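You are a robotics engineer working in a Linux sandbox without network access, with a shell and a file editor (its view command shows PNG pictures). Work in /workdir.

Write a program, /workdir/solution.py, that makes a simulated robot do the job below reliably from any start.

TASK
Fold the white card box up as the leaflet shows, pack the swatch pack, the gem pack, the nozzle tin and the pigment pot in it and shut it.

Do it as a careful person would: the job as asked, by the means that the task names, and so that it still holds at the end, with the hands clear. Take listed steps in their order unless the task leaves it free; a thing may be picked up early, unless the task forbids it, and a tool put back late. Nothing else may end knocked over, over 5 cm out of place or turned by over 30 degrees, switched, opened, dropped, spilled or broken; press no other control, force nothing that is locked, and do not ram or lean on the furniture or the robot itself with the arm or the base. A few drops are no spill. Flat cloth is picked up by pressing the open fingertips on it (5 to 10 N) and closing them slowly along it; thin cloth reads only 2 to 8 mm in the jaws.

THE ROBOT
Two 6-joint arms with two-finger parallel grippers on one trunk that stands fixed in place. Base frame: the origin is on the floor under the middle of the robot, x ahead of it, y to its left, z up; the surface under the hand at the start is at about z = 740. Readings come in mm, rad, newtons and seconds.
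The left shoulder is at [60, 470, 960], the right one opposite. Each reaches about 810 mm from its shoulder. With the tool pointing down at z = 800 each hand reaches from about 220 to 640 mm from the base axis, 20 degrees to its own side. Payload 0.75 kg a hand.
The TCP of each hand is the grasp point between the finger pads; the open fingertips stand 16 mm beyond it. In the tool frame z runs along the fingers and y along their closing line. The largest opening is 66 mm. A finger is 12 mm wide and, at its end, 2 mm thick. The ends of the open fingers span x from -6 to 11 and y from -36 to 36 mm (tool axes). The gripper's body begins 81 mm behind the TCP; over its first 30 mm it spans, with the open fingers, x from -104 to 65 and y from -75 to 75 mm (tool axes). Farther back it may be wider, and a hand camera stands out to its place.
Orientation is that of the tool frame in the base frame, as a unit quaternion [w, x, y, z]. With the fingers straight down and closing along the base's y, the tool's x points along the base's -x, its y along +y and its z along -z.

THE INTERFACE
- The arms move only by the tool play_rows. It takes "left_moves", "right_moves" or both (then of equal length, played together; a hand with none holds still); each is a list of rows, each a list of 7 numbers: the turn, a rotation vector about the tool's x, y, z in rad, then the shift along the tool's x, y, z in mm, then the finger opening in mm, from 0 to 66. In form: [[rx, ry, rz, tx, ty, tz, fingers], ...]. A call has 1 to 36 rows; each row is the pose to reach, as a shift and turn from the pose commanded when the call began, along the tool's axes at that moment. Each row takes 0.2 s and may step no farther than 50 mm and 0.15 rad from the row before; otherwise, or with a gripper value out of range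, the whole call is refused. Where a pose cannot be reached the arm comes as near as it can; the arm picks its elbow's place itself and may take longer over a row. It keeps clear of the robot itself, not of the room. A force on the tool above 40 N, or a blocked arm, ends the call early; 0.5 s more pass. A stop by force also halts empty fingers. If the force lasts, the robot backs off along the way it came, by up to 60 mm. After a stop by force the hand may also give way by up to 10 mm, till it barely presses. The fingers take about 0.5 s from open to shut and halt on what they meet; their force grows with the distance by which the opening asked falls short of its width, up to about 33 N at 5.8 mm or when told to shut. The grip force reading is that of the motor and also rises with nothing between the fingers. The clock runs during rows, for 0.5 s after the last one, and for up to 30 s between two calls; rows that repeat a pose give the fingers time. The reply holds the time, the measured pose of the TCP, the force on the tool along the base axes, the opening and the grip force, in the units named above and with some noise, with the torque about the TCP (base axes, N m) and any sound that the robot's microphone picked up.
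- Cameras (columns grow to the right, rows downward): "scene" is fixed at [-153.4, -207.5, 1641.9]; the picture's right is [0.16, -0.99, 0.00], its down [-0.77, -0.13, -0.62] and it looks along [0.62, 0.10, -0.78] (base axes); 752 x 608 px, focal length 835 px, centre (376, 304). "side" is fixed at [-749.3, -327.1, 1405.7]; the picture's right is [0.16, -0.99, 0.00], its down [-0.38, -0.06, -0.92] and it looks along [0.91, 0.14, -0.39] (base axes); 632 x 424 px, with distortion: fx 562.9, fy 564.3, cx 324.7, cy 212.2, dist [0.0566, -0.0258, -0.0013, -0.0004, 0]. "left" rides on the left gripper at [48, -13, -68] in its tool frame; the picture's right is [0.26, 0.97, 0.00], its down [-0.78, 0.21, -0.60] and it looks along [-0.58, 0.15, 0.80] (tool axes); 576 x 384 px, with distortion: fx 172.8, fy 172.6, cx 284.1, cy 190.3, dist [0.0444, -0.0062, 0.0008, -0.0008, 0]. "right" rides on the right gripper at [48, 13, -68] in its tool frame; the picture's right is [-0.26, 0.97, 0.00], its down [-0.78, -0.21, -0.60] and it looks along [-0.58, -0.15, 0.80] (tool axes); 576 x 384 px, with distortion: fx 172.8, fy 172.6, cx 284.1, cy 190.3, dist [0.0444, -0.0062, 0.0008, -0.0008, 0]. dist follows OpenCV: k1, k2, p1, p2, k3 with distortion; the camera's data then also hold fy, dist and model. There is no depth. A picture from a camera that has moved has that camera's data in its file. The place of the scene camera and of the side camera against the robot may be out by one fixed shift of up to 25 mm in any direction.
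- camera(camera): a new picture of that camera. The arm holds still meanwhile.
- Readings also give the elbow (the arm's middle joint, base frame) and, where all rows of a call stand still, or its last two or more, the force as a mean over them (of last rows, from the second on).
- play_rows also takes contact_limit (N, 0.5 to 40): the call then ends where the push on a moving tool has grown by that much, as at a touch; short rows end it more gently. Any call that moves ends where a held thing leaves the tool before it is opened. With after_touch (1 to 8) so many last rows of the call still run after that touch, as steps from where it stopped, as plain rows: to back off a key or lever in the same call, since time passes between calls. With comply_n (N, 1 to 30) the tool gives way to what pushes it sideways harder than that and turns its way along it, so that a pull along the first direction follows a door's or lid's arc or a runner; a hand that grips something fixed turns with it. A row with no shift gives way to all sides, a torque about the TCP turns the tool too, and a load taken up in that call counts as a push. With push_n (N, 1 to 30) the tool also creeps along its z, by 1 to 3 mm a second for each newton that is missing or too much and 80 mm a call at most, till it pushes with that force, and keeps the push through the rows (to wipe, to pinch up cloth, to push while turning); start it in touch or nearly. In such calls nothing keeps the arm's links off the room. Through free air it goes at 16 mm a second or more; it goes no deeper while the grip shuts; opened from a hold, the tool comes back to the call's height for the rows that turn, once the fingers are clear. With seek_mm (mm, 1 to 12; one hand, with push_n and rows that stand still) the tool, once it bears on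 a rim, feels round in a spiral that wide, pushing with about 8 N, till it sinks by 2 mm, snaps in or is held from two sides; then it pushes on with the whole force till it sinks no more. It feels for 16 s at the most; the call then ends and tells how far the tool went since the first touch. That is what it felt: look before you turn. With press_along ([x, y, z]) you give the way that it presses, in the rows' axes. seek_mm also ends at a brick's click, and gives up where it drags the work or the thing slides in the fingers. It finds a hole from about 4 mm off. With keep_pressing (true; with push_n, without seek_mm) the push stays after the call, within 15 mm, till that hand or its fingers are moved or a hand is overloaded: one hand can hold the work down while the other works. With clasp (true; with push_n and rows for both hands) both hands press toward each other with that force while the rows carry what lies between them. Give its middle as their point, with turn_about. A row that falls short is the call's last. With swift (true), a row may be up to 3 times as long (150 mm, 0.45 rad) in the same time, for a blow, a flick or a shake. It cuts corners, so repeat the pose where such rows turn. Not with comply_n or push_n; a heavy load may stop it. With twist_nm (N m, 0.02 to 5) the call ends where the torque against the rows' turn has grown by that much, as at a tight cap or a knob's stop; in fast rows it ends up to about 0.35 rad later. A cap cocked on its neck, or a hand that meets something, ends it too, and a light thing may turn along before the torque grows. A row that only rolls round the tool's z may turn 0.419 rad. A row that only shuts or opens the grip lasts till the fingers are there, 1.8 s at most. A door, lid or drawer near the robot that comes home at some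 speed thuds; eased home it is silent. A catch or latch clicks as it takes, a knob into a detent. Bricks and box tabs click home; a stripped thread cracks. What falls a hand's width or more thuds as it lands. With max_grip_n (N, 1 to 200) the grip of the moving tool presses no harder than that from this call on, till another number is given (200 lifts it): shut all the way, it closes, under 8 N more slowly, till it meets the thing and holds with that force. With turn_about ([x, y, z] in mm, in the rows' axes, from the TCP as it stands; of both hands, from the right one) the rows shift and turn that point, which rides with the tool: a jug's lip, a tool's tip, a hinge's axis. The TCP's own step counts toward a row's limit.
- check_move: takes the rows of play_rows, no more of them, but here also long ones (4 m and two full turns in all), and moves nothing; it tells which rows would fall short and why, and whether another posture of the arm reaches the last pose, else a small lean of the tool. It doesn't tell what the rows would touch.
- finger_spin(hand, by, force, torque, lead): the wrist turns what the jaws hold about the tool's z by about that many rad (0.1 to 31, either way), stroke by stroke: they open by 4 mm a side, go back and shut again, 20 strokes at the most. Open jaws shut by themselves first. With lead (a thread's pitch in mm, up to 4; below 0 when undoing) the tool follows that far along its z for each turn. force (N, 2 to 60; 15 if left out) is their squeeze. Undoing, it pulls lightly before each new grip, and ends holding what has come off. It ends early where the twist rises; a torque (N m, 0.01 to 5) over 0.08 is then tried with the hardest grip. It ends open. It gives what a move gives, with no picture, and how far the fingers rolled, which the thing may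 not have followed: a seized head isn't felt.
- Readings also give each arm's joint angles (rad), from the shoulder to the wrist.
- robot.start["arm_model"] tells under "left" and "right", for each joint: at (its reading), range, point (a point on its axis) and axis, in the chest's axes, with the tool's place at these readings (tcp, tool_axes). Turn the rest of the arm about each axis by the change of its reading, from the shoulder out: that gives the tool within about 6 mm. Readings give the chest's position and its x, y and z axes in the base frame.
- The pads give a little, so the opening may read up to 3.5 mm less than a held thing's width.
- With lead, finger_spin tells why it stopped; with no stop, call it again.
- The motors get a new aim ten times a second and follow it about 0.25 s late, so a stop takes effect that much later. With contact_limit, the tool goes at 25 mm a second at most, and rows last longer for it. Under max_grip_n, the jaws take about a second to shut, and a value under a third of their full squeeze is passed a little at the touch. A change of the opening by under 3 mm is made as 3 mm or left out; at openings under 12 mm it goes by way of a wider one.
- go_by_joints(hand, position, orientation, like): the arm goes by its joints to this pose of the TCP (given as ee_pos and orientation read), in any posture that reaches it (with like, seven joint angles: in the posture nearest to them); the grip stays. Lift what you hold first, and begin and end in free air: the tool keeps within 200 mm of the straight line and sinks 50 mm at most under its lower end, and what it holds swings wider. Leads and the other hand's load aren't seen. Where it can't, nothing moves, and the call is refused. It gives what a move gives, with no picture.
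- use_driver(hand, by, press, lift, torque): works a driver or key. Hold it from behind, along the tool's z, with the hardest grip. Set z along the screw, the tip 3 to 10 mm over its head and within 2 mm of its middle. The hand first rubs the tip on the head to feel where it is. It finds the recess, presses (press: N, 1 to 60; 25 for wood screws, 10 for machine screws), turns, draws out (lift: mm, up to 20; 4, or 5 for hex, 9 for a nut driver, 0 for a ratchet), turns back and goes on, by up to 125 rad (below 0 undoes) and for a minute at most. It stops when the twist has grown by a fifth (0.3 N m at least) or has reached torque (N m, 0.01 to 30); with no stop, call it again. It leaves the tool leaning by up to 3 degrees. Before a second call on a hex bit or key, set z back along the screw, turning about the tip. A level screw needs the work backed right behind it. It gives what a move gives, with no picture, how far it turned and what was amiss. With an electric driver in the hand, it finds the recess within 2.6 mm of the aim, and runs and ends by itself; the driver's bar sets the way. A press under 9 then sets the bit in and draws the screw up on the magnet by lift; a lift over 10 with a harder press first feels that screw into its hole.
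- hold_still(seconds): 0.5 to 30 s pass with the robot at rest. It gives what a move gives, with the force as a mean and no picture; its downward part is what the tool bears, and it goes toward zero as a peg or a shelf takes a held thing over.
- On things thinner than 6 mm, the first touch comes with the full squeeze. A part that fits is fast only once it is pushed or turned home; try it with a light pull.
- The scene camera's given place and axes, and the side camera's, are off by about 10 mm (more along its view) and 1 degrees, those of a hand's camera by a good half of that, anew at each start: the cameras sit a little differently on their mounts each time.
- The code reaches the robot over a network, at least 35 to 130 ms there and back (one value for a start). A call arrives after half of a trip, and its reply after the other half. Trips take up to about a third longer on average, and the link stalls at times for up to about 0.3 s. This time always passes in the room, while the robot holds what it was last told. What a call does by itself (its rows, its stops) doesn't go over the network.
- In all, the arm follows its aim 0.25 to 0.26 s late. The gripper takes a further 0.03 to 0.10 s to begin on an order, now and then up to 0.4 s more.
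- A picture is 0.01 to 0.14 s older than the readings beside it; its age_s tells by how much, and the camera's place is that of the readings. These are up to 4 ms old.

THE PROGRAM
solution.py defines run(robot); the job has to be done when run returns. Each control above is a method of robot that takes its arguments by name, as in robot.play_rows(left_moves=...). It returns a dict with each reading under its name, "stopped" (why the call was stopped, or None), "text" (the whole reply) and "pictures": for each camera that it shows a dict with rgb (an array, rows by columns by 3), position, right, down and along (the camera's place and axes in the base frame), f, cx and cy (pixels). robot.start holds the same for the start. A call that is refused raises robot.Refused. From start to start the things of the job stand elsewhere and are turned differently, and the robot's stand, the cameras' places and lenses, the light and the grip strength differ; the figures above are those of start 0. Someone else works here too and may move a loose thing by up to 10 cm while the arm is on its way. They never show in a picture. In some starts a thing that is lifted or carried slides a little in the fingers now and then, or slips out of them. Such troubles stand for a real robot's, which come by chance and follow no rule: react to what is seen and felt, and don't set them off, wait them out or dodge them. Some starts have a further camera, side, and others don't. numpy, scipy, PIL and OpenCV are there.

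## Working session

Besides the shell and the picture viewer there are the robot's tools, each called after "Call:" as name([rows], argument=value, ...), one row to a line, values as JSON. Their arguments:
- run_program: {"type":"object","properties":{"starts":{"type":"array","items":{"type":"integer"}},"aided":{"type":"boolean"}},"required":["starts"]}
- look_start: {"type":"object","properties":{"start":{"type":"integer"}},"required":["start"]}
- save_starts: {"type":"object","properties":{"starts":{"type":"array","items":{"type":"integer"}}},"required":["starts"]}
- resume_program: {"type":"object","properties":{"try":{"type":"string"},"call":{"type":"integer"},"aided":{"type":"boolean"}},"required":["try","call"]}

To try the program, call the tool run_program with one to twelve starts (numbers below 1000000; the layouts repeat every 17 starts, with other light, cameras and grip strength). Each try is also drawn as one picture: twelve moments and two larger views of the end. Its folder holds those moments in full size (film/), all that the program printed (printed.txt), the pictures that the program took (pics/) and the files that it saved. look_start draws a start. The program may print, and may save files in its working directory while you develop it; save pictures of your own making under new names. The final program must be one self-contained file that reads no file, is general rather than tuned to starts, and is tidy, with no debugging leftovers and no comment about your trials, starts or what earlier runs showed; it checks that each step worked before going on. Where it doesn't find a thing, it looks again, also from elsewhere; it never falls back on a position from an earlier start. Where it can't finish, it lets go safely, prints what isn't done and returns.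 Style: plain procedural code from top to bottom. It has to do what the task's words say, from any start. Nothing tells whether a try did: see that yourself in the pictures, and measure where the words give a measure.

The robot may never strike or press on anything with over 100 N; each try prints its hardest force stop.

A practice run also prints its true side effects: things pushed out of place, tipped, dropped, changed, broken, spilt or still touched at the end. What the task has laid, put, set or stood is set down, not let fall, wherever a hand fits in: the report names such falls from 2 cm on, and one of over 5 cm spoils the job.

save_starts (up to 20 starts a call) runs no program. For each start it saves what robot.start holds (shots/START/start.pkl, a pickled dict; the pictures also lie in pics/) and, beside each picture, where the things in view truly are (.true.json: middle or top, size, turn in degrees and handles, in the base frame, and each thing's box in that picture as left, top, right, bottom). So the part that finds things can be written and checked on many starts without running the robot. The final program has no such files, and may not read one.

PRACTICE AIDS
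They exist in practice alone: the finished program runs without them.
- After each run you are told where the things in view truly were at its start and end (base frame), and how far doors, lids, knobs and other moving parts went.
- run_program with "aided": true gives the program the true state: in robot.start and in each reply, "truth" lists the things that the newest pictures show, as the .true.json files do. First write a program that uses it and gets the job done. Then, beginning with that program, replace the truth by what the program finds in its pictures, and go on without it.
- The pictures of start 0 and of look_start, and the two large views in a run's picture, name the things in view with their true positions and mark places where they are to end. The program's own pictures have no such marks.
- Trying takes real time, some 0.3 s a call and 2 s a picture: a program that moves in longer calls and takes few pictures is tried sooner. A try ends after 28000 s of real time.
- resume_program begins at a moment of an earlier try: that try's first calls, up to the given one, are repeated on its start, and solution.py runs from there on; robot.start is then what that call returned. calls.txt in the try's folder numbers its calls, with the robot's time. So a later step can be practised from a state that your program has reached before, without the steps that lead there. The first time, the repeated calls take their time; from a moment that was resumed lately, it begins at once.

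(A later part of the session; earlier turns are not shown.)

```bash
cd /workdir && cat src/job.py src/look.py src/box.py
```

```text
# ---------------------------------------------------------------- the job

def find_everything():
    for h in SIDE:
        anchor(h, PARK)
    for aside in (0.0, 0.12, -0.12):
        try:
            survey(aside)
            break
        except Trouble as trouble:
            print('Looking again:', trouble)
    else:
        raise Trouble('the cameras do not show the flat box')
    for name in ITEMS:
        if name not in S.items:
            seek_item(name)


def centre_blank():
    """Slide the blank between the arms and finish the calibration there."""
    def calibrate_here():
        S.views = [v for v in S.views if v.place == 0]
        S.places = [S.places[0], place_of(S.B)]
        sight_in(4)
        S.pics = []
    places = standing_places()
    if not places:
        raise Trouble('there is no room to fold the box')
    slide(places[0], 12)
    persist(lambda: not S.pics, calibrate_here, None, 'the arms cannot be calibrated', 3)


def fold_sides():
    for name in SIDES:
        stand_up(name, 80, 155)


def fold_ears():
    for name in EARS:
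        persist(lambda: S.ang[name] > 72, lambda: fold_ear(name), {name: (-30, 130), PANELS[name].parent: (50, 100)}, 'the %s does not stay in' % name)


def fold_front():
    shapes = [dict(zip(FRONT, a)) for a in ((0, 0, 12), (28, 3, 40), (48, 3, 22), (48, 4, 48), (52, 35, 62), (88, 55, 118))]
    persist(lambda: S.ang['front wall'] > 22, raise_front, {}, 'the front wall does not stay up', 5, shapes[:4])
    for _ in range(4):
        for name in SIDES:
            persist(lambda: S.ang[name] > 77, lambda: lay_over(name, 93), {name: (50, 100)}, 'the %s does not stay up' % name)
        if attempt(lock_front):
            return look()
        look(None, shapes[1:], least=2)
    raise Stuck('the front wall does not lock')


def fold_lid():
    for name in WINGS:
        stand_up(name, 85, 162)
    stand_up('lid flap', 56, 105)
    persist(lambda: S.ang['back wall'] + S.ang['lid'] > 14, raise_lid, {'back wall': (0, 60)}, 'the lid does not stay up')


def pack_items():
    for name in ITEMS:
        persist(lambda: name in S.packed, lambda: pack(name), None, 'the %s is not in the box' % name, 6)


def shut_box():
    sprung = [{'back wall': a, 'lid': b, 'lid flap': S.ang['lid flap']} for a, b in ((25, 2), (45, 20), (55, 45), (72, 55), (86, 70))]
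    for _ in range(6):
        tucked = S.ang['back wall'] + S.ang['lid'] > 164
        flush = attempt(press_lid if tucked else shut_lid) and tucked
        look(None, sprung + [SHUT], (25, 40), 2)
        if flush and S.ang['back wall'] + S.ang['lid'] > 170:
            return
    raise Stuck('the lid does not stay shut')


STEPS = [('find the box and the items', find_everything), ('bring the box within reach', centre_blank), ('fold up the sides', fold_sides),
         ('fold in the ears', fold_ears), ('fold and lock the front wall', fold_front), ('fold the wings, the flap and the lid', fold_lid),
         ('pack the four items', pack_items), ('shut the box', shut_box)]


def run(robot):
    begin(robot)
    for k, (_, step) in enumerate(STEPS):
        try:
            step()
        except (Stuck, Trouble, robot.Refused) as trouble:
            let_go()
            print('Stopped: %s. Not done: %s.' % (trouble, '; '.join(what for what, _ in STEPS[k:])))
            return
    for h in SIDE:
        park(h)
    print('The box is folded, packed and shut.')

# ---------------------------------------------------------------- looking

OVERVIEW = np.array([[0.8, -0.2, 1.75, 0, 1.85, 0.8], [0.8, -0.05, 1.6, 0, 1.5, 0.8], [0.65, 0.15, 1.35, 0, 1.25, 0.55]])


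def overview(aside=0.0):
    """Pictures of the whole table from high above it."""
    pics = []
    for h in SIDE:
        park(OTHER[h])
        for q in OVERVIEW:
            travel(h, q + aside * np.array([1, 0, 0, -1, 0, 4]), 66)
            pics.append(take(h))
    return pics


def sight_in(count):
    """Calibrate both arms on the flat blank, with views from postures as unlike as may be."""
    options, fits = viewpoints(box_dots()[::3], (15, 30, 45)), []
    for h in SIDE:
        own = [o for o in options if o.hand == h][:250]
        park(OTHER[h])
        for k in range(count if own else 0):
            used = [v.q for v in S.views + fits if v.hand == h] + [PARK]
            o = max(own, key=lambda o: min(np.linalg.norm((o.q - q)[3:] * [1, 1.5, 0.7]) for q in used) - 0.8 * o.score)
            travel(h, o.q, (66, 30)[k % 2])
            S.pics.append(take(h))
            fits.append(see_flat(S.pics[-1], S.B))
        S.mounts[h] = fit_mount(h, [p for p in S.pics if p['cam'] == h])
    taken = len(S.views) + len(fits)
    if (keep_views(fits) < 2.5).sum() < 0.7 * taken:
        raise Trouble('the views of the flat box do not agree')


def survey(aside):
    """Find the blank, the table, the leaflet and the items, and calibrate the arms."""
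    S.pics = overview(aside)
    S.lens, S.mounts = {}, {}
    for h in SIDE:
        own = [p for p in S.pics if p['cam'] == h]
        S.mounts[h] = fit_mount(h, own)
        S.arm[h].mount = MOUNT[h] @ dpose(S.mounts[h][0])
        fingers = np.max([p['open'] for p in own], 0) * (np.arange(len(own[0]['open'])) < own[0]['cy'] + 25)[:, None]
        S.lens[h] = {**own[0], 'open': cv2.erode(fingers, np.ones((15, 15)), borderValue=0)}
    find_blank(S.pics)
    map_room(S.pics)
    sight_in(3)
    map_room(S.pics)
    note_items(S.pics, ITEMS)


def note_items(pics, names):
    """Take over the places of those of the items named that the pictures show beside the box."""
    box = cKDTree(box_dots()[:, :2])
    for name in names:
        S.items.update({name: T for T in [T for T in find_item(name, pics) if box.query(T[:2, 3])[0] > 14][:1]})


def seek_item(name):
    for aside in (0.0, 0.15, -0.15):
        found = find_item(name, overview(aside))
        if found:
            S.items[name] = found[0]
            return
    raise Trouble('the %s is not to be seen' % name)


def sure(fit, ranges):
    return fit.share > 0.6 and max(fit.sd[:2]) < 1.5 and all(sum(fit.agree[n] for n in family([name])) >= 12 for name in ranges)


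def look(ranges=None, shapes=({},), tilts=(12, 25, 40), least=1):
    """See where the box stands and how its creases are bent: about as in one of the shapes, those in `ranges` anywhere between two angles."""
    def likeliest(poses):
        fits = [see_box(pics, B, {**S.ang, **shape}, ranges) for B in poses for shape in shapes]
        return max(fits, key=lambda fit: support(pics, fit.B, fit.angles, list(PANELS)))
    ranges, pics = ranges or {}, []
    options = viewpoints(np.concatenate([box_dots()[::5]] + [box_dots([n]) for n in ranges]), tilts, shapes)
    for count in (1, 2, 3):
        if options:
            o = min(options, key=lambda o: o.score + 0.12 * np.abs(o.q - S.arm[o.hand].aim).sum())
            park(OTHER[o.hand])
            travel(o.hand, o.q, 66)
            pics.append(take(o.hand))
            options = [p for p in options if np.linalg.norm(p.eye - o.eye) > 110]
            if count >= least or not options:
                fit = likeliest([S.B])
                if sure(fit, ranges):
                    break
    if not pics or fit.share < 0.5:
        pics += overview()
        fit = likeliest([S.B] + search_box(pics, 6))
        if fit.share < 0.4:
            raise Trouble('the box is not to be seen')
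    moved = fit.B @ inv(S.B)
    S.items.update({name: moved @ S.items[name] for name in S.packed})
    S.B, S.ang = fit.B, fit.angles
    note_items(pics, [name for name in ITEMS if name not in S.packed])
    return pics


def check_box(h):
    """Make sure from close by that the box still stands where it was seen."""
    if not S.trusted:
        pic = take(h)
        e = edges_seen(pic, camera_pose(pic), frames(S.B, S.ang), list(PANELS), 9)
        if e.found.sum() < 0.35 * len(e.found) - 10:
            S.trusted = True
            raise Trouble('the box is not where it was')

# ---------------------------------------------------------------- the box

CARD = 3.0


def make_panels():
    """Each panel: its parent, its crease's frame in the flat blank (x outward, z up) and its outline about that crease."""
    def whole(half):
        return half + [(u, -v) for u, v in half[::-1]]
    flat = [('base', None, 0, 0, 0, whole([(-76.6, 86.5), (76.6, 86.5)])),
            ('front wall', 'base', 76.6, 0, 0, whole([(76.6, 86.5), (129.5, 86.5)])),
            ('wall top', 'front wall', 129.5, 0, 0, whole([(129.5, 84), (136.3, 84)])),
            ('inner wall', 'wall top', 136.3, 0, 0, whole([(136.3, 83.8), (186.9, 81.1), (187.1, 63.3), (190.1, 61.3), (190.1, 31.2), (187.1, 29.6)])),
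            ('back wall', 'base', -76.6, 0, 180, whole([(-76.6, 86.5), (-129.8, 86.5)])),
            ('lid', 'back wall', -129.8, 0, 180, whole([(-129.8, 82.5), (-272.5, 82.5)])),
            ('lid flap', 'lid', -272.5, 0, 180, whole([(-272.5, 77.6), (-317.8, 65.9)]))]
    ear = [(73.2, 89.5), (132.5, 89.5), (132.5, 128.1), (112.6, 138.1), (73.2, 138.1)]
    wing = [(-135.5, 82), (-137.5, 91.8), (-145.2, 102.9), (-161.1, 115.1), (-184.9, 127.6), (-248.4, 127.7), (-266.4, 82)]
    for side, s in (('right', 1), ('left', -1)):
        flat += [(side + ' side', 'base', 0, 86.5 * s, 90 * s, [(u, v * s) for u, v in [(-73.2, 86.5), (73.2, 86.5), (73.2, 140), (-73.2, 140)]]),
                 (side + ' front ear', side + ' side', 73.2, 113.5 * s, 0, [(u, v * s) for u, v in ear]),
                 (side + ' back ear', side + ' side', -73.2, 113.5 * s, 180, [(-u, v * s) for u, v in ear]),
                 (side + ' lid wing', 'lid', -216, 82 * s, 90 * s, [(u, v * s) for u, v in wing])]
    panels = {}
    for name, parent, u, v, heading, outline in flat:
        F = pose(rz(np.radians(heading)), [u, v, CARD / 2])
        rim = apply(inv(F), [(a, b, CARD / 2) for a, b in outline])
        if (rim[:, 0] * np.roll(rim[:, 1], -1) - rim[:, 1] * np.roll(rim[:, 0], -1)).sum() < 0:
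            rim = rim[::-1]
        dots = [a + (b - a) * f for a, b in zip(rim, np.roll(rim, -1, 0)) for f in np.arange(0, 1, 1 / np.ceil(np.linalg.norm(b - a) / 11))]
        face = [(r, w, 0) for r in np.arange(rim[:, 0].min() + 18, rim[:, 0].max() - 8, 18) for w in np.arange(-81, 82, 18)
                if cv2.pointPolygonTest(rim[:, :2].astype(np.float32), (float(r), float(w)), True) > 5]
        panels[name] = SimpleNamespace(parent=parent, flat=F, rim=rim, face=np.reshape(face, (-1, 3)), dots=np.array(dots + face), length=rim[:, 0].max())
    for name, p in panels.items():
        creases = [inv(c.flat) @ p.flat for n, c in panels.items() if name in (n, c.parent) and n != 'base']
        hull = np.pad(cv2.convexHull(p.rim[:, :2].astype(np.float32))[:, 0], ((0, 0), (0, 1)))
        ends = np.roll(hull, -1, 0)
        p.normals = np.r_[np.cross(unit(ends - hull), UP), [UP, -UP]]
        p.offsets = np.r_[(p.normals[:-2] * hull).sum(1), CARD / 2, CARD / 2]
        p.white = np.array([any(max(abs(apply(T, [a, b])[:, 0])) < 1 for T in creases) for a, b in zip(hull, ends)] + [True, True])
        edges = [(a + unit(b - a) * s + z * UP, unit(b - a)) for a, b in zip(p.rim, np.roll(p.rim, -1, 0))
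                 for s in np.arange(2.5, np.linalg.norm(b - a) - 2, 4) for z in (CARD / 2, -CARD / 2)]
        p.edge, p.tangent = np.swapaxes(edges, 0, 1)
    return panels


PANELS = make_panels()


def frames(B, angles):
    """The frame of every panel for a pose of the base and the creases' angles in degrees."""
    out = {'base': B @ PANELS['base'].flat}
    for name, p in list(PANELS.items())[1:]:
        out[name] = out[p.parent] @ inv(PANELS[p.parent].flat) @ p.flat @ pitch(angles[name])
    return out


def pitch(degrees):
    """The turn that lifts a panel about its crease."""
    return pose(ry(-np.radians(degrees)), [0, 0, 0])


def crease_frame(name):
    return frames(S.B, {**S.ang, name: 0})[name]


def box_dots(names=PANELS, changes=None):
    F = frames(S.B, {**S.ang, **(changes or {})})
    return np.concatenate([apply(F[n], PANELS[n].dots) for n in names])


def raised_dots(changes=None, without=()):
    """Points on the parts of the box that stand off the table."""
    dots = box_dots([n for n in PANELS if n not in without], changes)
    return dots[dots[:, 2] > S.B[2, 3] + 7]


def family(names):
    """The panels named and all that hang on them."""
    out = []
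    for n, p in PANELS.items():
        out += [n] * (n in names or p.parent in out)
    return out


def shows_white(eye, X, F):
    """Whether the rays from an eye through the points X first meet a face of the card, not a cut edge or the table."""
    near, white = np.full(len(X), np.inf), np.zeros(len(X), bool)
    for name, p in PANELS.items():
        N = p.normals @ F[name][:3, :3].T
        slope = (X - eye) @ N.T + 1e-9
        t = (p.offsets - N @ (eye - F[name][:3, 3])) / slope
        enter = np.where(slope < 0, t, 0)
        hit = enter.max(1) < np.minimum(near, np.where(slope > 0, t, np.inf).min(1))
        near[hit], white[hit] = enter[hit].max(1), p.white[enter[hit].argmax(1)]
    return white
```

```bash
cd /workdir && cat src/fold.py
```

```text
# ---------------------------------------------------------------- folding

TILTS = (-40, -30, -20, -10, 0, 10, 20, 30, 40)
FRONT = ('front wall', 'wall top', 'inner wall')
SIDES = ('right side', 'left side')
WINGS = ('right lid wing', 'left lid wing')
EARS = ('right front ear', 'left front ear', 'right back ear', 'left back ear')
SHUT = {'back wall': 88.0, 'lid': 92.0, 'lid flap': 87.0}
PIN = 22
ROLL = {21: (-11, 99, 55, 66), 45: (-26, 88, 50, 59), 68: (-34, 73, 37, 53), 88: (-33, 59, 26, 46), 100: (-28, 49, 15, 38),
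        115: (-27, 40, 8, 36), 130: (-25, 30, 4, 32), 150: (-18, 20, 0, 23), 170: (-11, 14, 0, 14)}


def pinned(F, way, pin, roll, width):
    """The tool pose with the inner fingertip on the card, `pin` mm inside of a crease, and the hand rolled inward."""
    tilt, flip, w = way
    return F @ on_tip(stance(tilt, -roll, flip), [-pin, w, CARD / 2 - 1], -flip * width / 2)


def plan_pin(name, rows, tilts):
    """A posture for rows of (pin, roll, opening) at a crease."""
    F, rim, options = crease_frame(name), PANELS[name].rim, []
    span = rim[rim[:, 0] > PANELS[name].length - 4, 1].max()
    for way in product(tilts, (1, -1), span * np.linspace(-0.8, 0.8, 7)):
        poses = [shift(UP) @ pinned(F, way, *row) for row in rows]
        widths = [row[2] for row in rows[:1] + rows]
        options += [option(h, [shift(70 * UP) @ poses[0]] + poses, widths, abs(way[0]) / 40 + abs(way[2]) / span / 4, way=way) for h in SIDE]
    return best(options, np.concatenate([raised_dots(without=family([name])), room_dots()]), 'fold the ' + name)


def pin_down(name, rows, tilts, force=PIN):
    """Press the inner fingertip down by a crease; gives the hand and its pose for any (pin, roll, opening)."""
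    o = fitted(lambda: plan_pin(name, rows, tilts))
    F = crease_frame(name)
    park(OTHER[o.hand])
    press(o, force)
    return o.hand, lambda *row: pinned(F, o.way, *row)


def nip_up(name, passes, top=46):
    """Raise a panel with one hand: one fingertip pins the crease, the other finger nips the edge, and the hand rolls."""
    length, flat = PANELS[name].length, S.ang[name] < 12
    wide = min(length + 12, 66)
    h, at = pin_down(name, [(6, -3, wide), (3, top / 2, length), (3, top, length - 12)], (-12, -6, 0, 6, 12), 1 if flat else PIN)
    if flat:
        move(h, at(8, -3, length + 5), 2, length + 5, max_grip_n=200)
        lean(h, -PIN * UP)
    for again in range(passes):
        move(h, at(3, 0 if again else -3, length * np.cos(np.radians(S.ang[name]))), 4, 0, max_grip_n=11)
        lean(h, -PIN * UP)
        if flat and not again:
            move(h, at(3, 1, length), 0.5)
        width = S.reading[h + '_grip_width']
        move(h, [at(3, top * k / 3, max(width - 2, 10)) for k in (1, 2, 3)], 5)
        wait(2)
        S.ang[name] = 0.55 * (S.ang[name] + top)
        S.arm[h].push = -12 * UP
        move(h, [at(3, top * 2 / 3, (width + wide) / 2), at(3, top / 3, wide), at(3, 0, wide)], 7, [(width + wide) / 2, wide, wide])
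    lift_off(h)


def lay_over(name, top):
    """Pin the card well inside of a raised panel and close the jaws, which lays the panel over toward the angle `top`."""
    length = PANELS[name].length
    pin = min(60 - length * np.cos(np.radians(S.ang[name])), length + 5)
    roll = np.interp(top, [90, 130], [6, 26 + 9 * (pin < 40)])
    r = np.radians(roll)
    a = min(np.radians(top), np.pi / 2 + r + np.arcsin(min(pin * np.cos(r) / length, 1)))
    end = (1.5 + pin * np.sin(a) - 1.5 * np.cos(a)) / np.sin(a - r)
    rows = [(pin, 0, 66), (pin, roll / 2, max(59, end)), (pin, roll, max(47, end)), (pin, roll, (max(47, end) + end) / 2), (pin, roll, end)]
    h, at = pin_down(name, rows, TILTS)
    move(h, [at(*row) for row in rows[1:]], 3, [row[2] - 1.5 for row in rows[1:]], max_grip_n=200 if top > 100 else 7)
    wait(3)
    lean(h, -8 * UP)
    move(h, [at(*row) for row in rows[-2::-1]], 5, [row[2] for row in rows[-2::-1]])
    S.ang[name] = max(0.58 * np.degrees(a), S.ang[name])
    lift_off(h)


def stand_up(name, least, top):
    """Work a panel till it stays at the angle `least` or more, laying it over a little farther each time."""
    tops = iter(range(top, 360, 5))

    def work():
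        if S.ang[name] < 53:
            nip_up(name, 3 if S.ang[name] < 20 else 2 if S.ang[name] < 38 else 1)
        else:
            lay_over(name, next(tops))
    persist(lambda: S.ang[name] >= least, work, {name: (0, 125)}, 'the %s does not stay up' % name, 8)


def plan_held(names, options, shapes, what):
    """How one hand may take panels through a row of shapes while the other holds the base down."""
    swept = [raised_dots(a) for a in shapes]
    workers = ranked(options, [np.concatenate([raised_dots(a, without=names), room_dots()]) for a in shapes], swept)
    spots = BASE_SPOTS * bool(workers)
    around = np.unique(np.concatenate(swept + [room_dots()]).round(), axis=0)
    return best_pair(workers, ranked(holds(spots, (60, 26), frames(S.B, S.ang)[names[0]][:3, 3]), around), what)


def hold_for(worker, holder):
    """Put the holding hand down on the base and bring the working hand to its start."""
    park(worker.hand)
    press(holder, 21)
    travel(worker.hand, worker.T[0], worker.width[0])
    arrive(worker, 3)
    return worker.hand, worker


def plan_ear(name):
    F = crease_frame(name)
    out, inward = F[:3, 0], unit(F[:3, 2] * [1, 1, 0])
    G = pose(np.array([-inward, np.cross(UP, -inward), UP]).T, apply(F, [0, -27 * np.sign(F[2, 1]), 0]) + 7 * UP)
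    sense = np.sign(out @ G[:3, 1])
    steps = np.r_[S.ang[name], S.ang[name], np.linspace(S.ang[name], 164, 9)]
    a = np.radians(steps)
    clear = np.r_[40, 22, 3 + 5 * np.abs(np.sin(a[2:]))]
    ahead, inside = 42 * np.cos(a) + clear * np.sin(a), 42 * np.sin(a) - clear * np.cos(a)
    path = list(zip(-inside, sense * ahead, np.r_[70, np.zeros(len(steps) - 1)], np.interp(steps, [90, 160], [0, -12])))
    options = [option(h, [G @ pose(stance(-sense * tilt, slant + more, flip), p) @ shift(-TIP - [0, flip * 23, 0]) for *p, more in path],
                      46, abs(tilt - 25) / 40 + abs(slant - 5) / 30)
               for h, tilt, slant, flip in product(SIDE, (15, 20, 25, 30, 35), (0, 5, 10), (1, -1))]
    return plan_held([name, PANELS[name].parent], options, [{name: a} for a in steps], 'fold the ' + name)


def fold_ear(name):
    """Swing an ear in with the pad of one finger, low down so that the side wall stays upright."""
    h, o = hold_for(*fitted(lambda: plan_ear(name)))
    move(h, o.T[1:], 5)
    wait(3)
    move(h, o.T[9:4:-1], 8)
    S.ang[name] = 85
    S.ang[PANELS[name].parent] = min(S.ang[PANELS[name].parent], 80)
    lift_off(h)
    lift_off(OTHER[h])


def sweeps(F, rows, places, tilts=TILTS):
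    """Ways to take a fingertip along rows of (x, z, slant, opening, finger: 1 outer, -1 inner) in the frame of a crease."""
    return [option(h, [F @ on_tip(stance(tilt, slant, flip), [x, w, z], finger * flip * wide / 2) for x, z, slant, wide, finger in rows],
                   [r[3] for r in rows], abs(tilt) / 60 + abs(w) / 150) for h, tilt, flip, w in product(SIDE, tilts, (1, -1), places)]


def on_inner_wall(angles, r, gap):
    """The spot `r` mm along the inner wall and `gap` mm off its outer face, as (x, z) in the frame of the front wall's crease."""
    return apply(inv(crease_frame('front wall')) @ frames(S.B, {**S.ang, **dict(zip(FRONT, angles))})['inner wall'], [r, 0, -CARD / 2 - gap])[[0, 2]]


def plan_front():
    now = tuple(S.ang[n] for n in FRONT)
    shapes = [np.maximum(a, now) for a in [now] * 3 + [(7, 2, 16), (15, 5, 19), (26, 8, 22), (38, 9, 24), (55, 10, 27), (72, 11, 31), (90, 12, 35)]]
    edges = [on_inner_wall(a, 50.6, -CARD / 2) for a in shapes]
    rows = [(edges[0][0] + 10, z, 12, 66) for z in (70, 1.5)] + [(x - 4, max(z - 13, 1.5), 12, 66) for x, z in edges[2:7]]
    rows += [(*on_inner_wall(a, 36, 0), slant, wide) for a, slant, wide in zip(shapes[7:], (16, 21, 26), (52, 40, 32))]
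    options = sweeps(crease_frame('front wall'), [r + (1,) for r in rows], (-10, 0, 10))
    return plan_held(FRONT, options, [dict(zip(FRONT, a)) for a in shapes], 'raise the front wall')


def raise_front():
    """Crease the inner wall, get a finger under its edge and push the front upright with it."""
    if S.ang['front wall'] + S.ang['inner wall'] < 10:
        S.ang.update(zip(FRONT, (0.0, 0.0, 0.0)))
        nip_up('inner wall', 1, 32)
        look()
        S.ang['inner wall'] = 12.0
    h, o = hold_for(*fitted(plan_front))
    move(h, o.T[1:], 4, o.width[1:])
    wait(3)
    move(h, [o.T[8], o.T[7], shift(35 * S.B[:3, 0]) @ o.T[7]], 10, 66)
    S.ang.update(zip(FRONT, (45, 1, 22)))
    lift_off(h, 50)
    lift_off(OTHER[h])


def roll_rows():
    """The inner fingertip's way for the inner wall's bends in ROLL; the outer one gets under the wall's top early and keeps the front upright."""
    now, top, inner = [S.ang[n] for n in FRONT]
    spots = [on_inner_wall((a, top, inner), 41, gap) for a, gap in ((now, 24), (now, 3), ((2 * now + 86) / 3, 0), ((now + 2 * 86) / 3, 0))]
    lead = [(x, z, slant, wide) for (x, z), slant, wide in zip([spots[0] + [0, 55]] + spots, (40, 40, 42, 50, 55), (56, 56, 58, 64, 66))]
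    return lead + [row for a, row in ROLL.items() if a > min(top + inner - 10, 80)]


def plan_lock():
    """One hand's roll and pinch of the front, the other's hold on the base meanwhile, and its press on the wall's top."""
    F = crease_frame('front wall')
    around = np.concatenate([raised_dots(without=FRONT + EARS[:2]), room_dots()])
    rolls = ranked(sweeps(F, [r + (-1,) for r in roll_rows()], (-35, -20, 20, 35), (-30, -20, -10, 10, 20, 30)), around)
    presses = []
    for w, way, tilt, roll in product((-62, -48, 48, 62), range(0, 360, 20), (10, 20, 30, 40), (0, 90, 180, 270)):
        R = rz(np.radians(way)) @ stance(tilt, 0, 1) @ rz(np.radians(roll))
        if abs(R[0, 0]) > 0.75 and (roll % 180 or R[0, 0] * R[2, 0] > 0):
            T = S.B @ on_tip(R, [72, w, 58.5])
            presses += [option(h, [shift(40 * UP) @ T, T], 0, tilt / 60) for h in SIDE]
    ends = [option(o.hand, o.T[-1:], 10, score=o.score, whole=o) for o in rolls]
    end, push = best_pair(ends, ranked(presses, room_dots()), 'lock the front wall', 3)
    holders = ranked(holds(BASE_SPOTS, (60, 26), F[:3, 3]), np.concatenate([raised_dots(dict(zip(FRONT, (85, 15, 80)))), room_dots()]))
    return end.whole, best_pair([end.whole], holders, 'roll the front wall')[1], push


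def lock_front():
    """Roll the inner wall down over the ears, pinch it to the front wall and press on the wall's top till the tabs click."""
    roll, holder, push = fitted(plan_lock)
    h, g = roll.hand, push.hand
    park(h)
    press(holder, 21)
    travel(h, roll.T[0], roll.width[0])
    move(h, roll.T[1], 15)
    settle(h)
    S.clicks = 0
    for part, force, below in ((slice(2, -6), 0, 75), (slice(-6, -4), 6, 59), (slice(-4, -2), 10, 56.5), (slice(-2, None), 10, 54)):
        S.arm[h].push = -force * UP
        move(h, roll.T[part], 4, roll.width[part])
        if apply(inv(S.B) @ where(h), TIP)[2] > below:
            raise Trouble('the inner wall does not go down past the ears')
    set_grip(h, 0)
    wait(3)
    push.T = shift(max(apply(inv(S.B) @ where(h), TIP)[0] - 73, 0) * S.B[:3, 0]) @ push.T
    lean(h, -17 * UP)
    wait(2)
    lean(h, -7 * UP)
    S.ang.update(zip(FRONT, (90, 58, 121)))
    lift_off(g)
    travel(g, push.T[0], 0)
    arrive(push)
    move(g, shift(-UP) @ push.T[1], 2.5)
    for force, pinch in ((24, 10), (29, 6)):
        if S.clicks < 2:
            lean(g, -force * UP)
            set_grip(h, 0, pinch)
            wait(2)
    lift_off(g)
    lean(h, 0 * UP)
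    set_grip(h, 30)
    lift_off(h)
    if S.clicks < 2:
        S.ang.update(zip(FRONT, (55, 33, 68)))
        raise Trouble('the tabs did not click')
    S.ang.update({**dict(zip(FRONT, (89.5, 86, 93))), **dict.fromkeys(SIDES + EARS[:2], 89.0)})
    S.fast = set(FRONT + SIDES + EARS[:2])


def lid_shape(total):
    back = min(0.62 * total, 90)
    return {'back wall': back, 'lid': total - back}


def plan_raise():
    totals, options = [0, 0, 12, 25, 40, 55, 67, 78], []
    shapes = [lid_shape(t) for t in totals]
    for h, (wing, s), along, flip in product(SIDE, zip(WINGS, (1, -1)), (-15, 0), (1, -1)):
        spots = [apply(frames(S.B, {**S.ang, **a})[wing], [24, s * along, 0]) for a in shapes]
        turns = [S.B[:3, :3] @ ry(np.radians(max(0.3 * t, t - 48))) @ rz(s * np.pi / 2) @ stance(0, -3, flip) for t in totals]
        poses = [pose(R, p - R @ TIP) for R, p in zip(turns, spots)]
        options.append(option(h, [shift(60 * UP) @ poses[0]] + poses[1:], [30, 30] + [3] * 6))
    return plan_held(('base',) + WINGS, options, shapes, 'raise the lid')


def raise_lid():
    """Take the lid by a wing and lift it, so that it stays well off the table."""
    h, o = hold_for(*fitted(lambda: (plan_shut(22, 0), plan_raise()))[1])
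    move(h, o.T[1], 3)
    set_grip(h, 0)
    move(h, o.T[2:], 8)
    wait(3)
    move(h, o.T[[6, 5, 4]], 10)
    set_grip(h, 30)
    move(h, o.T[4] @ shift(-60 * UP), 12)
    S.ang.update({'back wall': 22, 'lid': 0.1})
    lift_off(OTHER[h])


def astride(slope, bend, on_lid, on_flap):
    """Place, tilt and opening that put one fingertip on the lid and the other on its flap (box frame), so far from their corner."""
    F = frames(np.eye(4), {**S.ang, 'back wall': 90, 'lid': 90 - slope, 'lid flap': bend})
    a, b = apply(F['lid'], [PANELS['lid'].length - on_lid, 0, -1.5]), apply(F['lid flap'], [on_flap, 0, -1.5])
    tilt, width = max(np.arctan2(a[2] - b[2], b[0] - a[0]), 0.22), np.linalg.norm(b - a)
    return b - width / 2 * ry(tilt)[:, 0], np.degrees(tilt), width


def plan_push(back, lid):
    """Ways to push the lid over from these angles, and then to back the box; a lid that is creased already is pushed by its hinge."""
    if lid > 36:
        path = [({'back wall': a}, 10, gap) for a, gap in zip([back] * 3 + list(np.linspace(back, 90, 6)), (45, 45, 20, 6, 0, 0, 0, 0, 0))]
    else:
        path = [(lid_shape(total) if total > back + lid else {'back wall': back}, r, gap) for total, r, gap in
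                ((0, 170, 34), (0, 170, 34), (0, 125, 34), (55, 120, 6), (75, 110, 0), (95, 75, 0), (115, 55, 0), (130, 55, 0), (143, 55, 0))]
    spots = [apply(frames(S.B, {**S.ang, **shape})['lid'], [r, 0, -1.5 - gap]) for shape, r, gap in path]
    spots = [spots[0] + 100 * UP] + spots[1:] + list(apply(S.B, [(-80, 0, 95), (-98, 0, 68), (-92, 0, 43), (-81.6, 0, 43)]))
    shapes, options = [shape for shape, _, _ in path + path[-1:] * 4], []
    for h, tilt, flip in product(SIDE, (45, 55), (1, -1)):
        turns = [S.B[:3, :3] @ ry(-np.radians(tilt if k < 5 else 55)) @ rz(np.pi / 2) @ stance(0, 0, flip) for k in range(len(spots))]
        options.append(option(h, [pose(R, p - R @ TIP) for R, p in zip(turns, spots)], [0] * 10 + [25, 50, 50]))
    return ranked(options, [np.concatenate([raised_dots(a, without=('lid', 'lid flap', 'back wall')), room_dots()]) for a in shapes],
                  [raised_dots(a) for a in shapes])


def plan_shut(back, lid):
    """One hand's push on the lid, the other's hold on the front wall meanwhile, and its tuck of the flap (the last pose lets the flap go)."""
    def on_lid(slope, tilt, width):
        rear = apply(frames(np.eye(4), {**S.ang, 'back wall': 90, 'lid': 90 - slope})['lid'], [125, 0, -1.5])
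        return rear + width / 2 * ry(np.radians(tilt))[:, 0], tilt, width
    holders, tucks, rest = [], [], S.ang['lid flap']
    for h, way, flip in product(SIDE, (-20, 0, 20), (1, -1)):
        T = S.B @ on_tip(rz(np.radians(way)) @ stance(0, 40, flip), [70.5, 0, 56.5])
        holders.append(option(h, [shift(50 * UP) @ T, T], 0, abs(way) / 40))
    push, hold = best_pair(plan_push(back, lid), ranked(holders, room_dots()), 'shut the lid')
    rows = [astride(*r) for r in ((44, rest, 18, 32), (32, rest, 18, 32), (31, 90, 18, 32), (28, 108, 18, 31), (19, 108, 18, 30), (13.5, 106, 18, 26))]
    rows += [on_lid(*r) for r in ((13, 30, 36), (12, 16, 48), (6, 10, 48), (0, 10, 48), (32, 6, 66))]
    for flip, tilt in product((1, -1), (-15, 0, 15)):
        poses = [S.B @ pose(stance(tilt, t, flip), p - stance(tilt, t, flip) @ TIP) for p, t, _ in rows]
        tucks.append(option(hold.hand, [poses[0] @ shift(-40 * UP)] + poses, [r[2] for r in rows[:1] + rows], abs(tilt) / 20))
    return push, hold, best_pair(ranked(tucks, room_dots()), [option(push.hand, push.T[8:9], 0, score=0)], 'tuck the flap')[0]


def tuck_flap(tuck):
    """Bend the flap in and lower the lid; jaws that stay too wide are on the flap's edge, and take it anew."""
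    g, h, ahead = tuck.hand, OTHER[tuck.hand], S.B[:3, 0]
    for _ in range(3):
        for k, force in enumerate((3, 5, 5, 5, 2, 0, 0, 0), 3):
            S.arm[h].push, S.arm[g].push = force * ahead, -force * ahead
            play({h: [S.arm[h].aim]})
            move(g, tuck.T[k], 3, tuck.width[k])
            if k < 7 and S.reading[g + '_grip_width'] > tuck.width[k] + 6:
                break
        else:
            return
        S.arm[h].push, S.arm[g].push = np.zeros(3), np.zeros(3)
        play({h: [S.arm[h].aim]})
        set_grip(g, 60)
        move(g, tuck.T[-1], 4, tuck.width[-1])
        move(g, tuck.T[2], 3, tuck.width[2])
    raise Trouble('the flap does not go in')


def shut_lid():
    """One hand pushes the lid over and then backs the box; the other holds the front wall, then tucks the flap in and presses the lid home."""
    push, hold, tuck = fitted(lambda: plan_shut(S.ang['back wall'], S.ang['lid']))
    h, g, ahead = push.hand, hold.hand, S.B[:3, 0]
    park(h)
    press(hold, 23)
    travel(h, push.T[0], 0)
    move(h, push.T[1:6], 10)
    move(h, push.T[6:9], 6)
    lean(h, -5 * UP * (S.ang['lid'] > 36))
    S.ang.update({'back wall': 55, 'lid': 30})
    S.arm[g].push = np.zeros(3)
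    move(g, [shift(8 * UP) @ hold.T[1], shift(45 * ahead + 25 * UP) @ hold.T[1], shift(45 * ahead) @ tuck.T[0], tuck.T[0]], 14, [0, 0, 50, tuck.width[0]])
    settle(g)
    move(g, tuck.T[1:3], 4, tuck.width[1:3])
    S.arm[h].push = np.zeros(3)
    move(h, push.T[9:12], 10, push.width[9:12])
    move(h, push.T[12], 3)
    tuck_flap(tuck)
    wait(4)
    S.ang.update(SHUT)
    move(h, push.T[[11, 10]], 10)
    lift_off(g, 90)
    lift_off(h)


def press_lid():
    """Press the tucked lid down by its front edge, feeling its height, till it lies flush with the walls."""
    spots = [(48, v, PANELS['back wall'].length + CARD) for v in (0, -20, 20)]
    o = fitted(lambda: best(holds(spots, [0]), room_dots(), 'press the lid down'))
    h, flush = o.hand, o.T[1][2, 3]
    park(OTHER[h])
    travel(h, o.T[0], 0)
    arrive(o, 35)
    for _ in range(10):
        over = where(h)[2, 3] - flush
        if over > 0 and aimed(h)[2, 3] > flush - 22:
            move(h, shift(-min(over + 1.5, 14) * UP) @ aimed(h), 2.5)
    wait(3)
    if where(h)[2, 3] > flush + 3:
        raise Trouble('the lid does not go all the way down')
    S.ang.update(SHUT)
    lift_off(h, 90)
```

```bash
cd /workdir && cat src/dev.py viz/dry.py out.sh viz/ed.py; sed -n '/^ITEMS/,$p' src/find.py | head -70
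```

```text
import pickle, os, time, traceback, builtins
def print(*a):
    with open('out.txt','a') as f: builtins.print(*a,file=f)
np.set_printoptions(precision=1, suppress=True, linewidth=200)
LOG=[]
SHORT={'right side':'S+','left side':'S-','right front ear':'F+','left front ear':'F-','right back ear':'B+','left back ear':'B-','front wall':'fw','wall top':'top','inner wall':'in','back wall':'bw','lid':'lid','right lid wing':'W+','left lid wing':'W-','lid flap':'flap'}
def fmt(v,d=0): return ','.join('%.*f'%(d,x) for x in v)
def pl(x): return fmt(np.array(x[:3])*[1,1,57.3])
class Spy:
    def __init__(s,robot,n=0): s.r=robot; s.start=robot.start; s.Refused=robot.Refused; s.n=n; s.truth={}; s.fresh={}; s.see(robot.start)
    def see(s,r):
        for t in r.get('truth') or []: k=t['name'].replace('white card box ',''); s.truth[k]=s.fresh[k]=t
    def __getattr__(s,k):
        def f(**kw):
            s.n+=1
            try: r=getattr(s.r,k)(**kw)
            except s.Refused as e: print('   ## refused',s.n,k,str(e)[:150]); raise
            for a in r:
                if 'out of reach' in a or not any(w in a for w in ('left','right','chest','clock','stopped','text','pictures','truth','taken','head pan','stops so far')): print('   ##',s.n,a,str(r[a])[:90])
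            if r.get('stopped') and ('held thing' not in r['stopped'] or S.held): print('   ##',s.n,r['stopped'][:90])
            if k=='camera': s.see(r)
            LOG.append(dict(n=s.n,call=k,kw=kw if k=='camera' else None,r={a:b for a,b in r.items() if a not in('pictures','text')},arm={h:dict(vars(a)) for h,a in S.arm.items()},B=S.B,ang=dict(S.ang),items=dict(S.items),fast=set(S.fast),packed=set(S.packed),ranges=getattr(S,'ranges',None),by=[x.name for x in traceback.extract_stack()[-6:-1]]))
            return r
        return f
def mark(name):
    wait(0.5); pickle.dump((S.robot.n,{k:v for k,v in vars(S).items() if k!='robot'}),open('state_%s.pkl'%name,'wb')); pickle.dump(LOG,open('log.pkl','wb'))
    open('state_%s.key'%name,'w').write('%.1f %s'%(S.reading['clock'],S.reading['left_ee_pos']))
    print('== %s call %d t %.0f'%(name,S.robot.n,S.reading['clock']))
def restore(robot,path):
    n,d=pickle.load(open(path,'rb')); vars(S).update(d); S.robot=Spy(robot,n)
def box_err():
    b=S.robot.truth.get('white card box')
    if not b: return ''
    d=place_of(S.B)-[*b['centre'][:2],np.radians(b['yaw']-90),740]; d[2]=(d[2]+np.pi)%(2*np.pi)-np.pi
    return 'err '+fmt(d[:3]*[1,1,57.3])+(' TILT %d'%b['tilt'] if b['tilt']>1 else '')
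def peek(tag='',cams=('scene',)):
    S.robot.fresh={}
    for c in cams: S.robot.camera(camera=c)
    t=S.robot.fresh; b=t.get('white card box')
    print('  [%d] %s:'%(S.robot.n,tag),b and fmt([*b['centre'],(b['yaw']-90)%360,b['tilt']]),' '.join('%s=%d'%(s,t[k]['now']) for k,s in SHORT.items() if k in t and abs(t[k]['now'])>1))
def ang(cam,*names):
    S.robot.fresh={}; S.robot.camera(camera=cam); t=S.robot.fresh; b=t.get('white card box')
    return ' '.join('%s=%.1f'%(s,t[k]['now']) for k,s in SHORT.items() if k in t and s in names)+(' box %d %d %d %d'%(*b['centre'],(b['yaw']-90)%360) if b else '')
def tell(h,tag=''):
    Bi=inv(S.B); a=apply(Bi@where(h),TIP); print('   ',S.robot.n,tag,h[0],fmt(a),'miss',fmt(a-apply(Bi@aimed(h),TIP),1),'F',fmt(Bi[:3,:3]@S.reading[h+'_wrist_force']),'w%.0f f%.0f'%(S.reading[h+'_grip_width'],S.reading[h+'_finger_force']))
def item_errs():
    t=S.robot.truth
    return ' '.join('%s %s'%(k[:3],fmt(T[:2,3]-t[k]['centre'][:2])+(':%d'%((np.degrees(place_of(T)[2])-t[k]['yaw']+90)%180-90) if 'pack' in k else '')) for k,T in S.items.items() if k in t)
def hook(name,after=None,before=None):
    f=globals()[name]
    def g(*a,**k):
        if before: before(*a,**k)
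        r=f(*a,**k)
        if after: after(r,*a,**k)
        return r
    globals()[name]=g
SHOWN={}
def after_look(pics,ranges=None,*a,**k):
    t=S.robot.fresh; out=[]
    for n,s in SHORT.items():
        v=t[n]['now'] if n in t else np.nan
        if n in (ranges or {}) or abs(S.ang[n]-v)>4 or abs(v-SHOWN.get(n,0))>3: out.append('%s=%.0f/%.0f'%(s,S.ang[n],v)); SHOWN[n]=v
    print('    look[%d] n%d %s %s %s'%(S.robot.n,len(pics),pl(place_of(S.B)),box_err(),' '.join(out)))
def before_look(ranges=None,*a,**k): S.robot.fresh={}; S.ranges=ranges or {}
hook('look',after_look,before_look)
def said(n): return lambda *a,**k: print('  [%d] %s %s'%(S.robot.n,n,' '.join(SHORT.get(x,str(x)) for x in a if isinstance(x,(str,int)))))
for n in 'nip_up lay_over fold_ear raise_front lock_front raise_lid shut_lid press_lid carry_item draw_item slide_leg seek_item overview'.split(): hook(n,None,said(n))
hook('keep_views',lambda r,fits: print('    views',' '.join('%s%d/%d'%(f.hand[0],f.agree,f.count) for f in fits),'| res',fmt(r,1),box_err(),'z%.1f'%S.B[2,3]))
hook('survey',lambda *a: print('    items',item_errs(),'| leaflet',fmt(S.leaflet[10]),'walls',len(S.walls)))
hook('hover_over',lambda o,name,p: print('    hover',o.hand[0],item_errs().partition(name[:3])[2].split(' ')[1:2],'to',fmt(o.goal[:3,3])))
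def steps(last=99):
    for k,(what,step) in list(enumerate(STEPS))[S.first:last]:
        step(); mark(str(k+1))
    if last>=len(STEPS):
        for h in SIDE: park(h)
def harness(robot,body,src=None):
    import glob
    if robot.start['clock']>0:
        d='/workdir/runs/%s/log.pkl'%src[0]; L=pickle.load(open(d,'rb')); i=[e['n'] for e in L].index(src[1])
        states=[(pickle.load(open(f,'rb')),f) for f in glob.glob(d[:-7]+'state_[0-9].pkl')]
        (n,st),f=max([s for s in states if s[0][0]<=src[1]],key=lambda s:s[0][0])
        vars(S).update(st); S.first=int(f[-5]); S.robot=Spy(robot,src[1])
        if n<src[1]:
            e,nx=L[i],L[min(i+1,len(L)-1)]
            assert e['call'] in('camera','hold_still')
            S.arm={h:SimpleNamespace(**a) for h,a in e['arm'].items()}
            S.B,S.ang,S.items,S.fast=nx['B'],dict(nx['ang']),dict(nx['items']),set(nx['fast']); S.packed=set(nx.get('packed',S.packed))
            note(next(x['r'] for x in L[i::-1] if 'left_ee_pos' in x['r']))
        pickle.dump((src[1],{k:v for k,v in vars(S).items() if k!='robot'}),open('state_%d.pkl'%S.first,'wb'))
        print('from',src,'step',S.first+1)
    else: begin(Spy(robot)); S.first=0
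    try: body()
    except Exception as e:
        print('FAIL',repr(e)[:200],' < '.join('%s:%d'%(f.name,f.lineno) for f in traceback.extract_tb(e.__traceback__)[::-1] if f.name not in('g','f','<lambda>'))[:400]); mark('fail')
    pickle.dump(LOG,open('log.pkl','wb')); builtins.print(open('out.txt').read()[-60:])
def pick(robot,cases):
    def gap(src):
        e=[e for e in pickle.load(open('/workdir/runs/%s/log.pkl'%src[0],'rb')) if e['n']<=src[1] and 'clock' in e['r']][-1]
        return abs(e['r']['clock']-robot.start['clock'])
    src=min(cases,key=gap); harness(robot,cases[src],src)
# offline dry run with an ideal robot: checks planning only.  usage: dry.py [-v] layouts...
import sys,pickle,time,traceback,os,copy
os.environ['OMP_NUM_THREADS']=os.environ['OPENBLAS_NUM_THREADS']='1'
src=''.join(open('/workdir/src/%s.py'%n).read() for n in 'kin ctl box vis see find plan look task fold job'.split())
open('/tmp/dry_src.py','w').write(src); exec(compile(src,'/tmp/dry_src.py','exec'))
np.set_printoptions(precision=1,suppress=True,linewidth=200)
W=pickle.load(open('/workdir/viz/world.pkl','rb')); V='-v' in sys.argv
def fmt(v,d=0): return ','.join('%.*f'%(d,x) for x in v)
def pl(x): return fmt(x[:3]*[1,1,57.3])
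OUT=[]
def say(s):
    OUT.append(s)
    if V: print(' ',s,flush=True)
class Refused(Exception): pass
class Fake:
    Refused=Refused
    def __init__(s,start): s.start=start; s.t=0; s.n=0; s.force=200
    def rep(s,**k):
        s.n+=1; s.t+=k.get('seconds',0); r={'stopped':None,'clock':s.t}
        for h,a in S.arm.items():
            q=np.delete(k['like'],2) if k.get('hand')==h else a.aim
            w=a.grip; tip=apply(fk(h,q),TIP)
            for name,T in S.items.items():
                if w==0 and (S.held==name or np.linalg.norm(tip-T[:3,3])<14) and s.force==ITEM_GRIP: w=np.ptp(ITEMS[name][:,1])-1
            if w==0 and s.force==11: w=40
            r[h+'_joint angles']=np.insert(q,2,0); r[h+'_ee_pos']=fk(h,q)[:3,3]; r[h+'_grip_width']=w; r[h+'_wrist_force']=np.zeros(3); r[h+'_finger_force']=0
        if k.get('max_grip_n')==10: r['heard']='click, click'
        return r
    def play_rows(s,**k):
        s.force=k.get('max_grip_n',s.force); s.t+=.7+.2*max(len(v) for n,v in k.items() if 'moves' in n); return s.rep(**k)
    def __getattr__(s,k): return s.rep
def take(cam): S.robot.t+=2; return dict(cam=cam)
def fit_mount(*a): return None
def see_flat(*a): return SimpleNamespace(hand=a[0]['cam'],q=S.arm[a[0]['cam']].q,place=0)
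def keep_views(fits): S.views+=fits; return np.zeros(len(S.views))
def check_box(h): pass
def find_item(name,pics): return [S.items[name]]
def note_items(*a): pass
def support(pics,B,angles,names): return -sum(abs(angles[n]-S.ang[n]) for n in angles)
def see_box(pics,B,angles,ranges): return SimpleNamespace(B=B,angles=dict(angles),share=1,sd=np.zeros(3),agree=dict.fromkeys(PANELS,99),count=dict.fromkeys(PANELS,99))
def survey(aside):
    w=copy.deepcopy(W[L]); S.pics=overview(aside); S.B,S.table,S.walls,S.leaflet,S.lens=w['B'],w['table'],w['walls'],w['leaflet'],w['lens']
    S.mounts={}; S.views=[]; S.places=[place_of(S.B)]; sight_in(3); S.items=w['items']
def wrap(name,text):
    f=globals()[name]
    def g(*a,**k):
        t=time.process_time()
        r=f(*a,**k); say(text(*a)+('[%.0fs]'%(time.process_time()-t) if time.process_time()-t>8 else '')); return r
    globals()[name]=g
ab=lambda n:''.join(w[0] for w in n.split())
wrap('slide_leg',lambda g:'slide>'+pl(place_of(S.B)))
wrap('carry_item',lambda n,g:'%s>%s'%(n[:3],'box' if S.items[n][2,3]>741 else fmt(S.items[n][:2,3])))
wrap('draw_item',lambda n:'draw %s>%s'%(n[:3],fmt(S.items[n][:2,3])))
if V:
    for n in ('nip_up','lay_over','fold_ear'): wrap(n,lambda p,*a,n=n:n+' '+p)
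    for n in ('raise_front','lock_front','raise_lid','shut_lid'): wrap(n,lambda n=n:n)
_route=route
def route(h,ends,width):
    stops,lack=_route(h,ends,width)
    if sys._getframe(1).f_code.co_name=='travel' and lack.max()>3: say('!travel(%s,%s)'%(sys._getframe(2).f_code.co_name,fmt(lack)))
    return stops,lack
_print=print
for L in [int(a) for a in sys.argv[1:] if a[0]!='-']:
    OUT.clear(); t0=time.time(); begin(Fake(pickle.load(open('/workdir/shots/2/start.pkl','rb'))))
    try:
        for what,step in STEPS:
            say('|'+step.__name__[:9]); step()
    except Exception as e:
        say('FAIL '+(str(e) if isinstance(e,(Trouble,Stuck)) else repr(e)[:150]+' '+' < '.join('%s:%d'%(f.name,f.lineno) for f in traceback.extract_tb(e.__traceback__)[::-1] if 'dry_src' in f.filename)))
    print('L%d %s cpu %.0f sim %.0f calls %d:'%(L,pl(place_of(W[L]['B'])),time.time()-t0,S.robot.t,S.robot.n),'' if V else ' '.join(OUT),flush=True)
#!/bin/bash
# compact view of dev logs: out.sh RUNPREFIX [steps, e.g. 58: only these steps and any with trouble are shown]
for d in /workdir/runs/$1*; do echo "##### $(basename $d)"; python3 - "$d/out.txt" "${2:-12345678}" <<'PY'
import sys,re
t=open(sys.argv[1]).read()
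t=re.sub(r'\n    look\[\d+\] n1',' ->',t); t=re.sub(r'\n    look\[\d+\]',' ->',t); t=re.sub(r'\n    hover',' hover',t); t=re.sub(r'    views.*\| res','    res',t); t=re.sub(r' err (-?\d,){2}-?[01] ',' ',t)
t=re.sub(r'\n *## (\d+) stopped in.*?(?=\nTrying)',r' ##\1',t); t=re.sub(r' \(the readings.*?measured one|; the commanded pose is now the measured one','',t); t=t.replace('the force on the tool passed its limit at','FORCE').replace('stopped in row','row').replace('Trying again:','!!').replace('## ','#').replace('heard click, click','click')
t=re.sub(r'=(-?\d+)/(-?\d+)',lambda m:'='+m[2] if abs(int(m[1])-int(m[2]))<3 else m[0],t); t=re.sub(r' top=86/\d+| in=93/\d+','',t)
t=re.sub(' +',' ',t).replace('\n [',' [').replace('\n!!',' !!').replace('\n #',' #')
k=0
for part in re.split(r'\n(?===)',t):
    m=re.match(r'== (\d)',part); k=int(m[1])+1 if m else k+1
    if str(k) in sys.argv[2] or '!!' in part or 'FAIL' in part or 'Looking' in part: print(re.sub(r'^== (\d) call (\d+) t \d+',r'S%d@\2'%k,part))
PY
done
def sub(f,a,b,n=1):
    f='/workdir/src/%s.py'%f; s=open(f).read(); assert s.count(a)>=1,(f,a); open(f,'w').write(s.replace(a,b,n))
def fun(f,name,new):
    import re
    f='/workdir/src/%s.py'%f; s=open(f).read(); m=re.search(r'^def %s\(.*?(?=^\S|\Z)'%name,s,re.S|re.M); assert m,name
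    open(f,'w').write(s[:m.start()]+(new.strip('\n')+'\n'+'\n\n'*(m.end()<len(s)) if new else '')+s[m.end():])
ITEMS = {'swatch pack': block_dots([-36, -19, 0], [36, 19, 20], 10), 'gem pack': block_dots([-30, -20, 0], [30, 20, 20], 10),
         'nozzle tin': prism(COMPASS * 23.5, 0, 20), 'pigment pot': prism(COMPASS * 18.5, 0, 22)}
PATCHES = [('swatch pack', ITEMS['swatch pack'], lambda r, g, b: (g < 0.73 * r) & (b < 0.44 * r) & (r > 70)),
           ('swatch pack', ITEMS['swatch pack'], lambda r, g, b: (r - g > 0.49 * (r - b)) & (g < 0.92 * r) & (g > 0.93 * b) & (r > 70)),
           ('gem pack', ITEMS['gem pack'], lambda r, g, b: (g > 1.05 * r) & (g > 1.2 * b) & (g > 30)),
           ('gem pack', ITEMS['gem pack'], lambda r, g, b: (g > 1.07 * r) & (g > 1.07 * b) & (g > 30)),
           ('nozzle tin', prism(COMPASS * 23, 20), lambda r, g, b: (r - b < 0.08 * (r + g + b)) & (abs(2 * g - r - b) < 0.25 * g) & (g > 65)),
           ('nozzle tin', prism(SQUARE * [18.5, 5.5], 20), lambda r, g, b: (b > 1.2 * r) & (g > r) & (b > 1.08 * g) & (b > 50)),
           ('pigment pot', ITEMS['pigment pot'], lambda r, g, b: (b > 1.15 * g) & (r > 1.1 * g) & (b > 40))]


def from_above(pic, mask):
    return np.nan_to_num(pixels(mask.astype(np.float32), project(pic, camera_pose(pic), GRID)))


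def wood_and_white(pics):
    """For each cell of the table's plane, in how many pictures it looks like wood and in how many like white card."""
    wood = sum(from_above(p, (p['warm'] > 0.085) & (p['light'] > 60) & (p['open'] > 0)) for p in pics)
    return wood, sum(from_above(p, (np.abs(p['warm']) < 0.065) & (p['light'] > 105) & (p['open'] > 0)) for p in pics)


def cells(polygons, corner=GRID[0, 0], shape=GRID.shape[:2], grow=0):
    """A mask of the cells that lie in or near any of the polygons."""
    mask = np.zeros(shape, np.float32)
    for P in polygons:
        cv2.fillConvexPoly(mask, cv2.convexHull(np.round(16 * (P[:, 1::-1] - corner[1::-1]) / CELL).astype(np.int32)), 1.0, shift=4)
    return cv2.dilate(mask, np.ones((2 * grow + 1,) * 2))


def shadows(B, angles):
    return [apply(F, PANELS[n].rim) for n, F in frames(B, angles).items()]


def match(evidence, template, count):
    """The distinct poses at which a square template covers the most evidence."""
    n, found, poses = len(template), [], []
    for heading in range(0, 360, 3):
        turned = cv2.warpAffine(template, cv2.getRotationMatrix2D((n // 2, n // 2), heading, 1), (n, n))
        score = cv2.filter2D(evidence.astype(np.float32), -1, turned, borderType=cv2.BORDER_CONSTANT)
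        peaks = np.argwhere((score == cv2.dilate(score, np.ones((15, 15)))) & (score > 0.5 * score.max()))
        found += [(-score[i, j], *GRID[i, j, :2], np.radians(heading), S.B[2, 3]) for i, j in peaks[:20]]
    for x in sorted(found):
        if len(poses) < count and all(np.abs(box_pose(x[1:]) - B)[:2].max(0) @ [200, 0, 0, 1] > 80 for B in poses):
            poses.append(box_pose(x[1:]))
    return poses


def search_box(pics, count):
    """Rough poses that the box may have: white within its outline and wood around it."""
    inside, wider = [cells(shadows(np.eye(4), S.ang), np.full(2, -45 * CELL), (91, 91), grow) for grow in (0, 4)]
    wood, white = wood_and_white(pics)
    return match((white - wood) / np.maximum(white + wood, 1), inside / inside.sum() - 1.3 * (wider - inside) / (wider - inside).sum(), count)


def map_room(pics):
    """The table's edges, the walls that may stand along its far ones, and the leaflet, a board that leans back from its foot."""
    wood, white = wood_and_white(pics)
    box = cells(shadows(S.B, S.ang), grow=2) > 0
    bare = cv2.morphologyEx((wood > np.maximum(white, 0.9)).astype(np.uint8), cv2.MORPH_OPEN, np.ones((3, 3))) > 0
    _, parts = cv2.connectedComponents((bare | box).astype(np.uint8))
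    top = (bare & (parts == parts[box][0])).astype(np.uint8)
    rim = GRID[top > cv2.erode(top, np.ones((3, 3)))]
    sides = [np.array([rz(a + k * np.pi / 2)[:, 0] for k in range(4)]) for a in np.radians(np.arange(0, 90, 1))]
    normals = max(sides, key=lambda N: np.exp((rim @ N.T - np.percentile(rim @ N.T, 99, axis=0)).clip(None, 0) / 12).sum())
    S.table = np.c_[normals, -np.percentile(rim @ normals.T, 97, axis=0)]
    S.walls = np.array([e - [0, 0, 0, 30] for e in S.table if max(e @ np.r_[shoulder(h), 1] for h in SIDE) < -90]).reshape(-1, 4)
    template = np.zeros((71, 71), np.float32)
    template[30:43, 3:68] = -1
    template[35:43, 9:62] = 1
    poses = match((on_table(GRID) > 12) * (wood < 0.5) * (white > 0.9) * ~box, template, 12)
```

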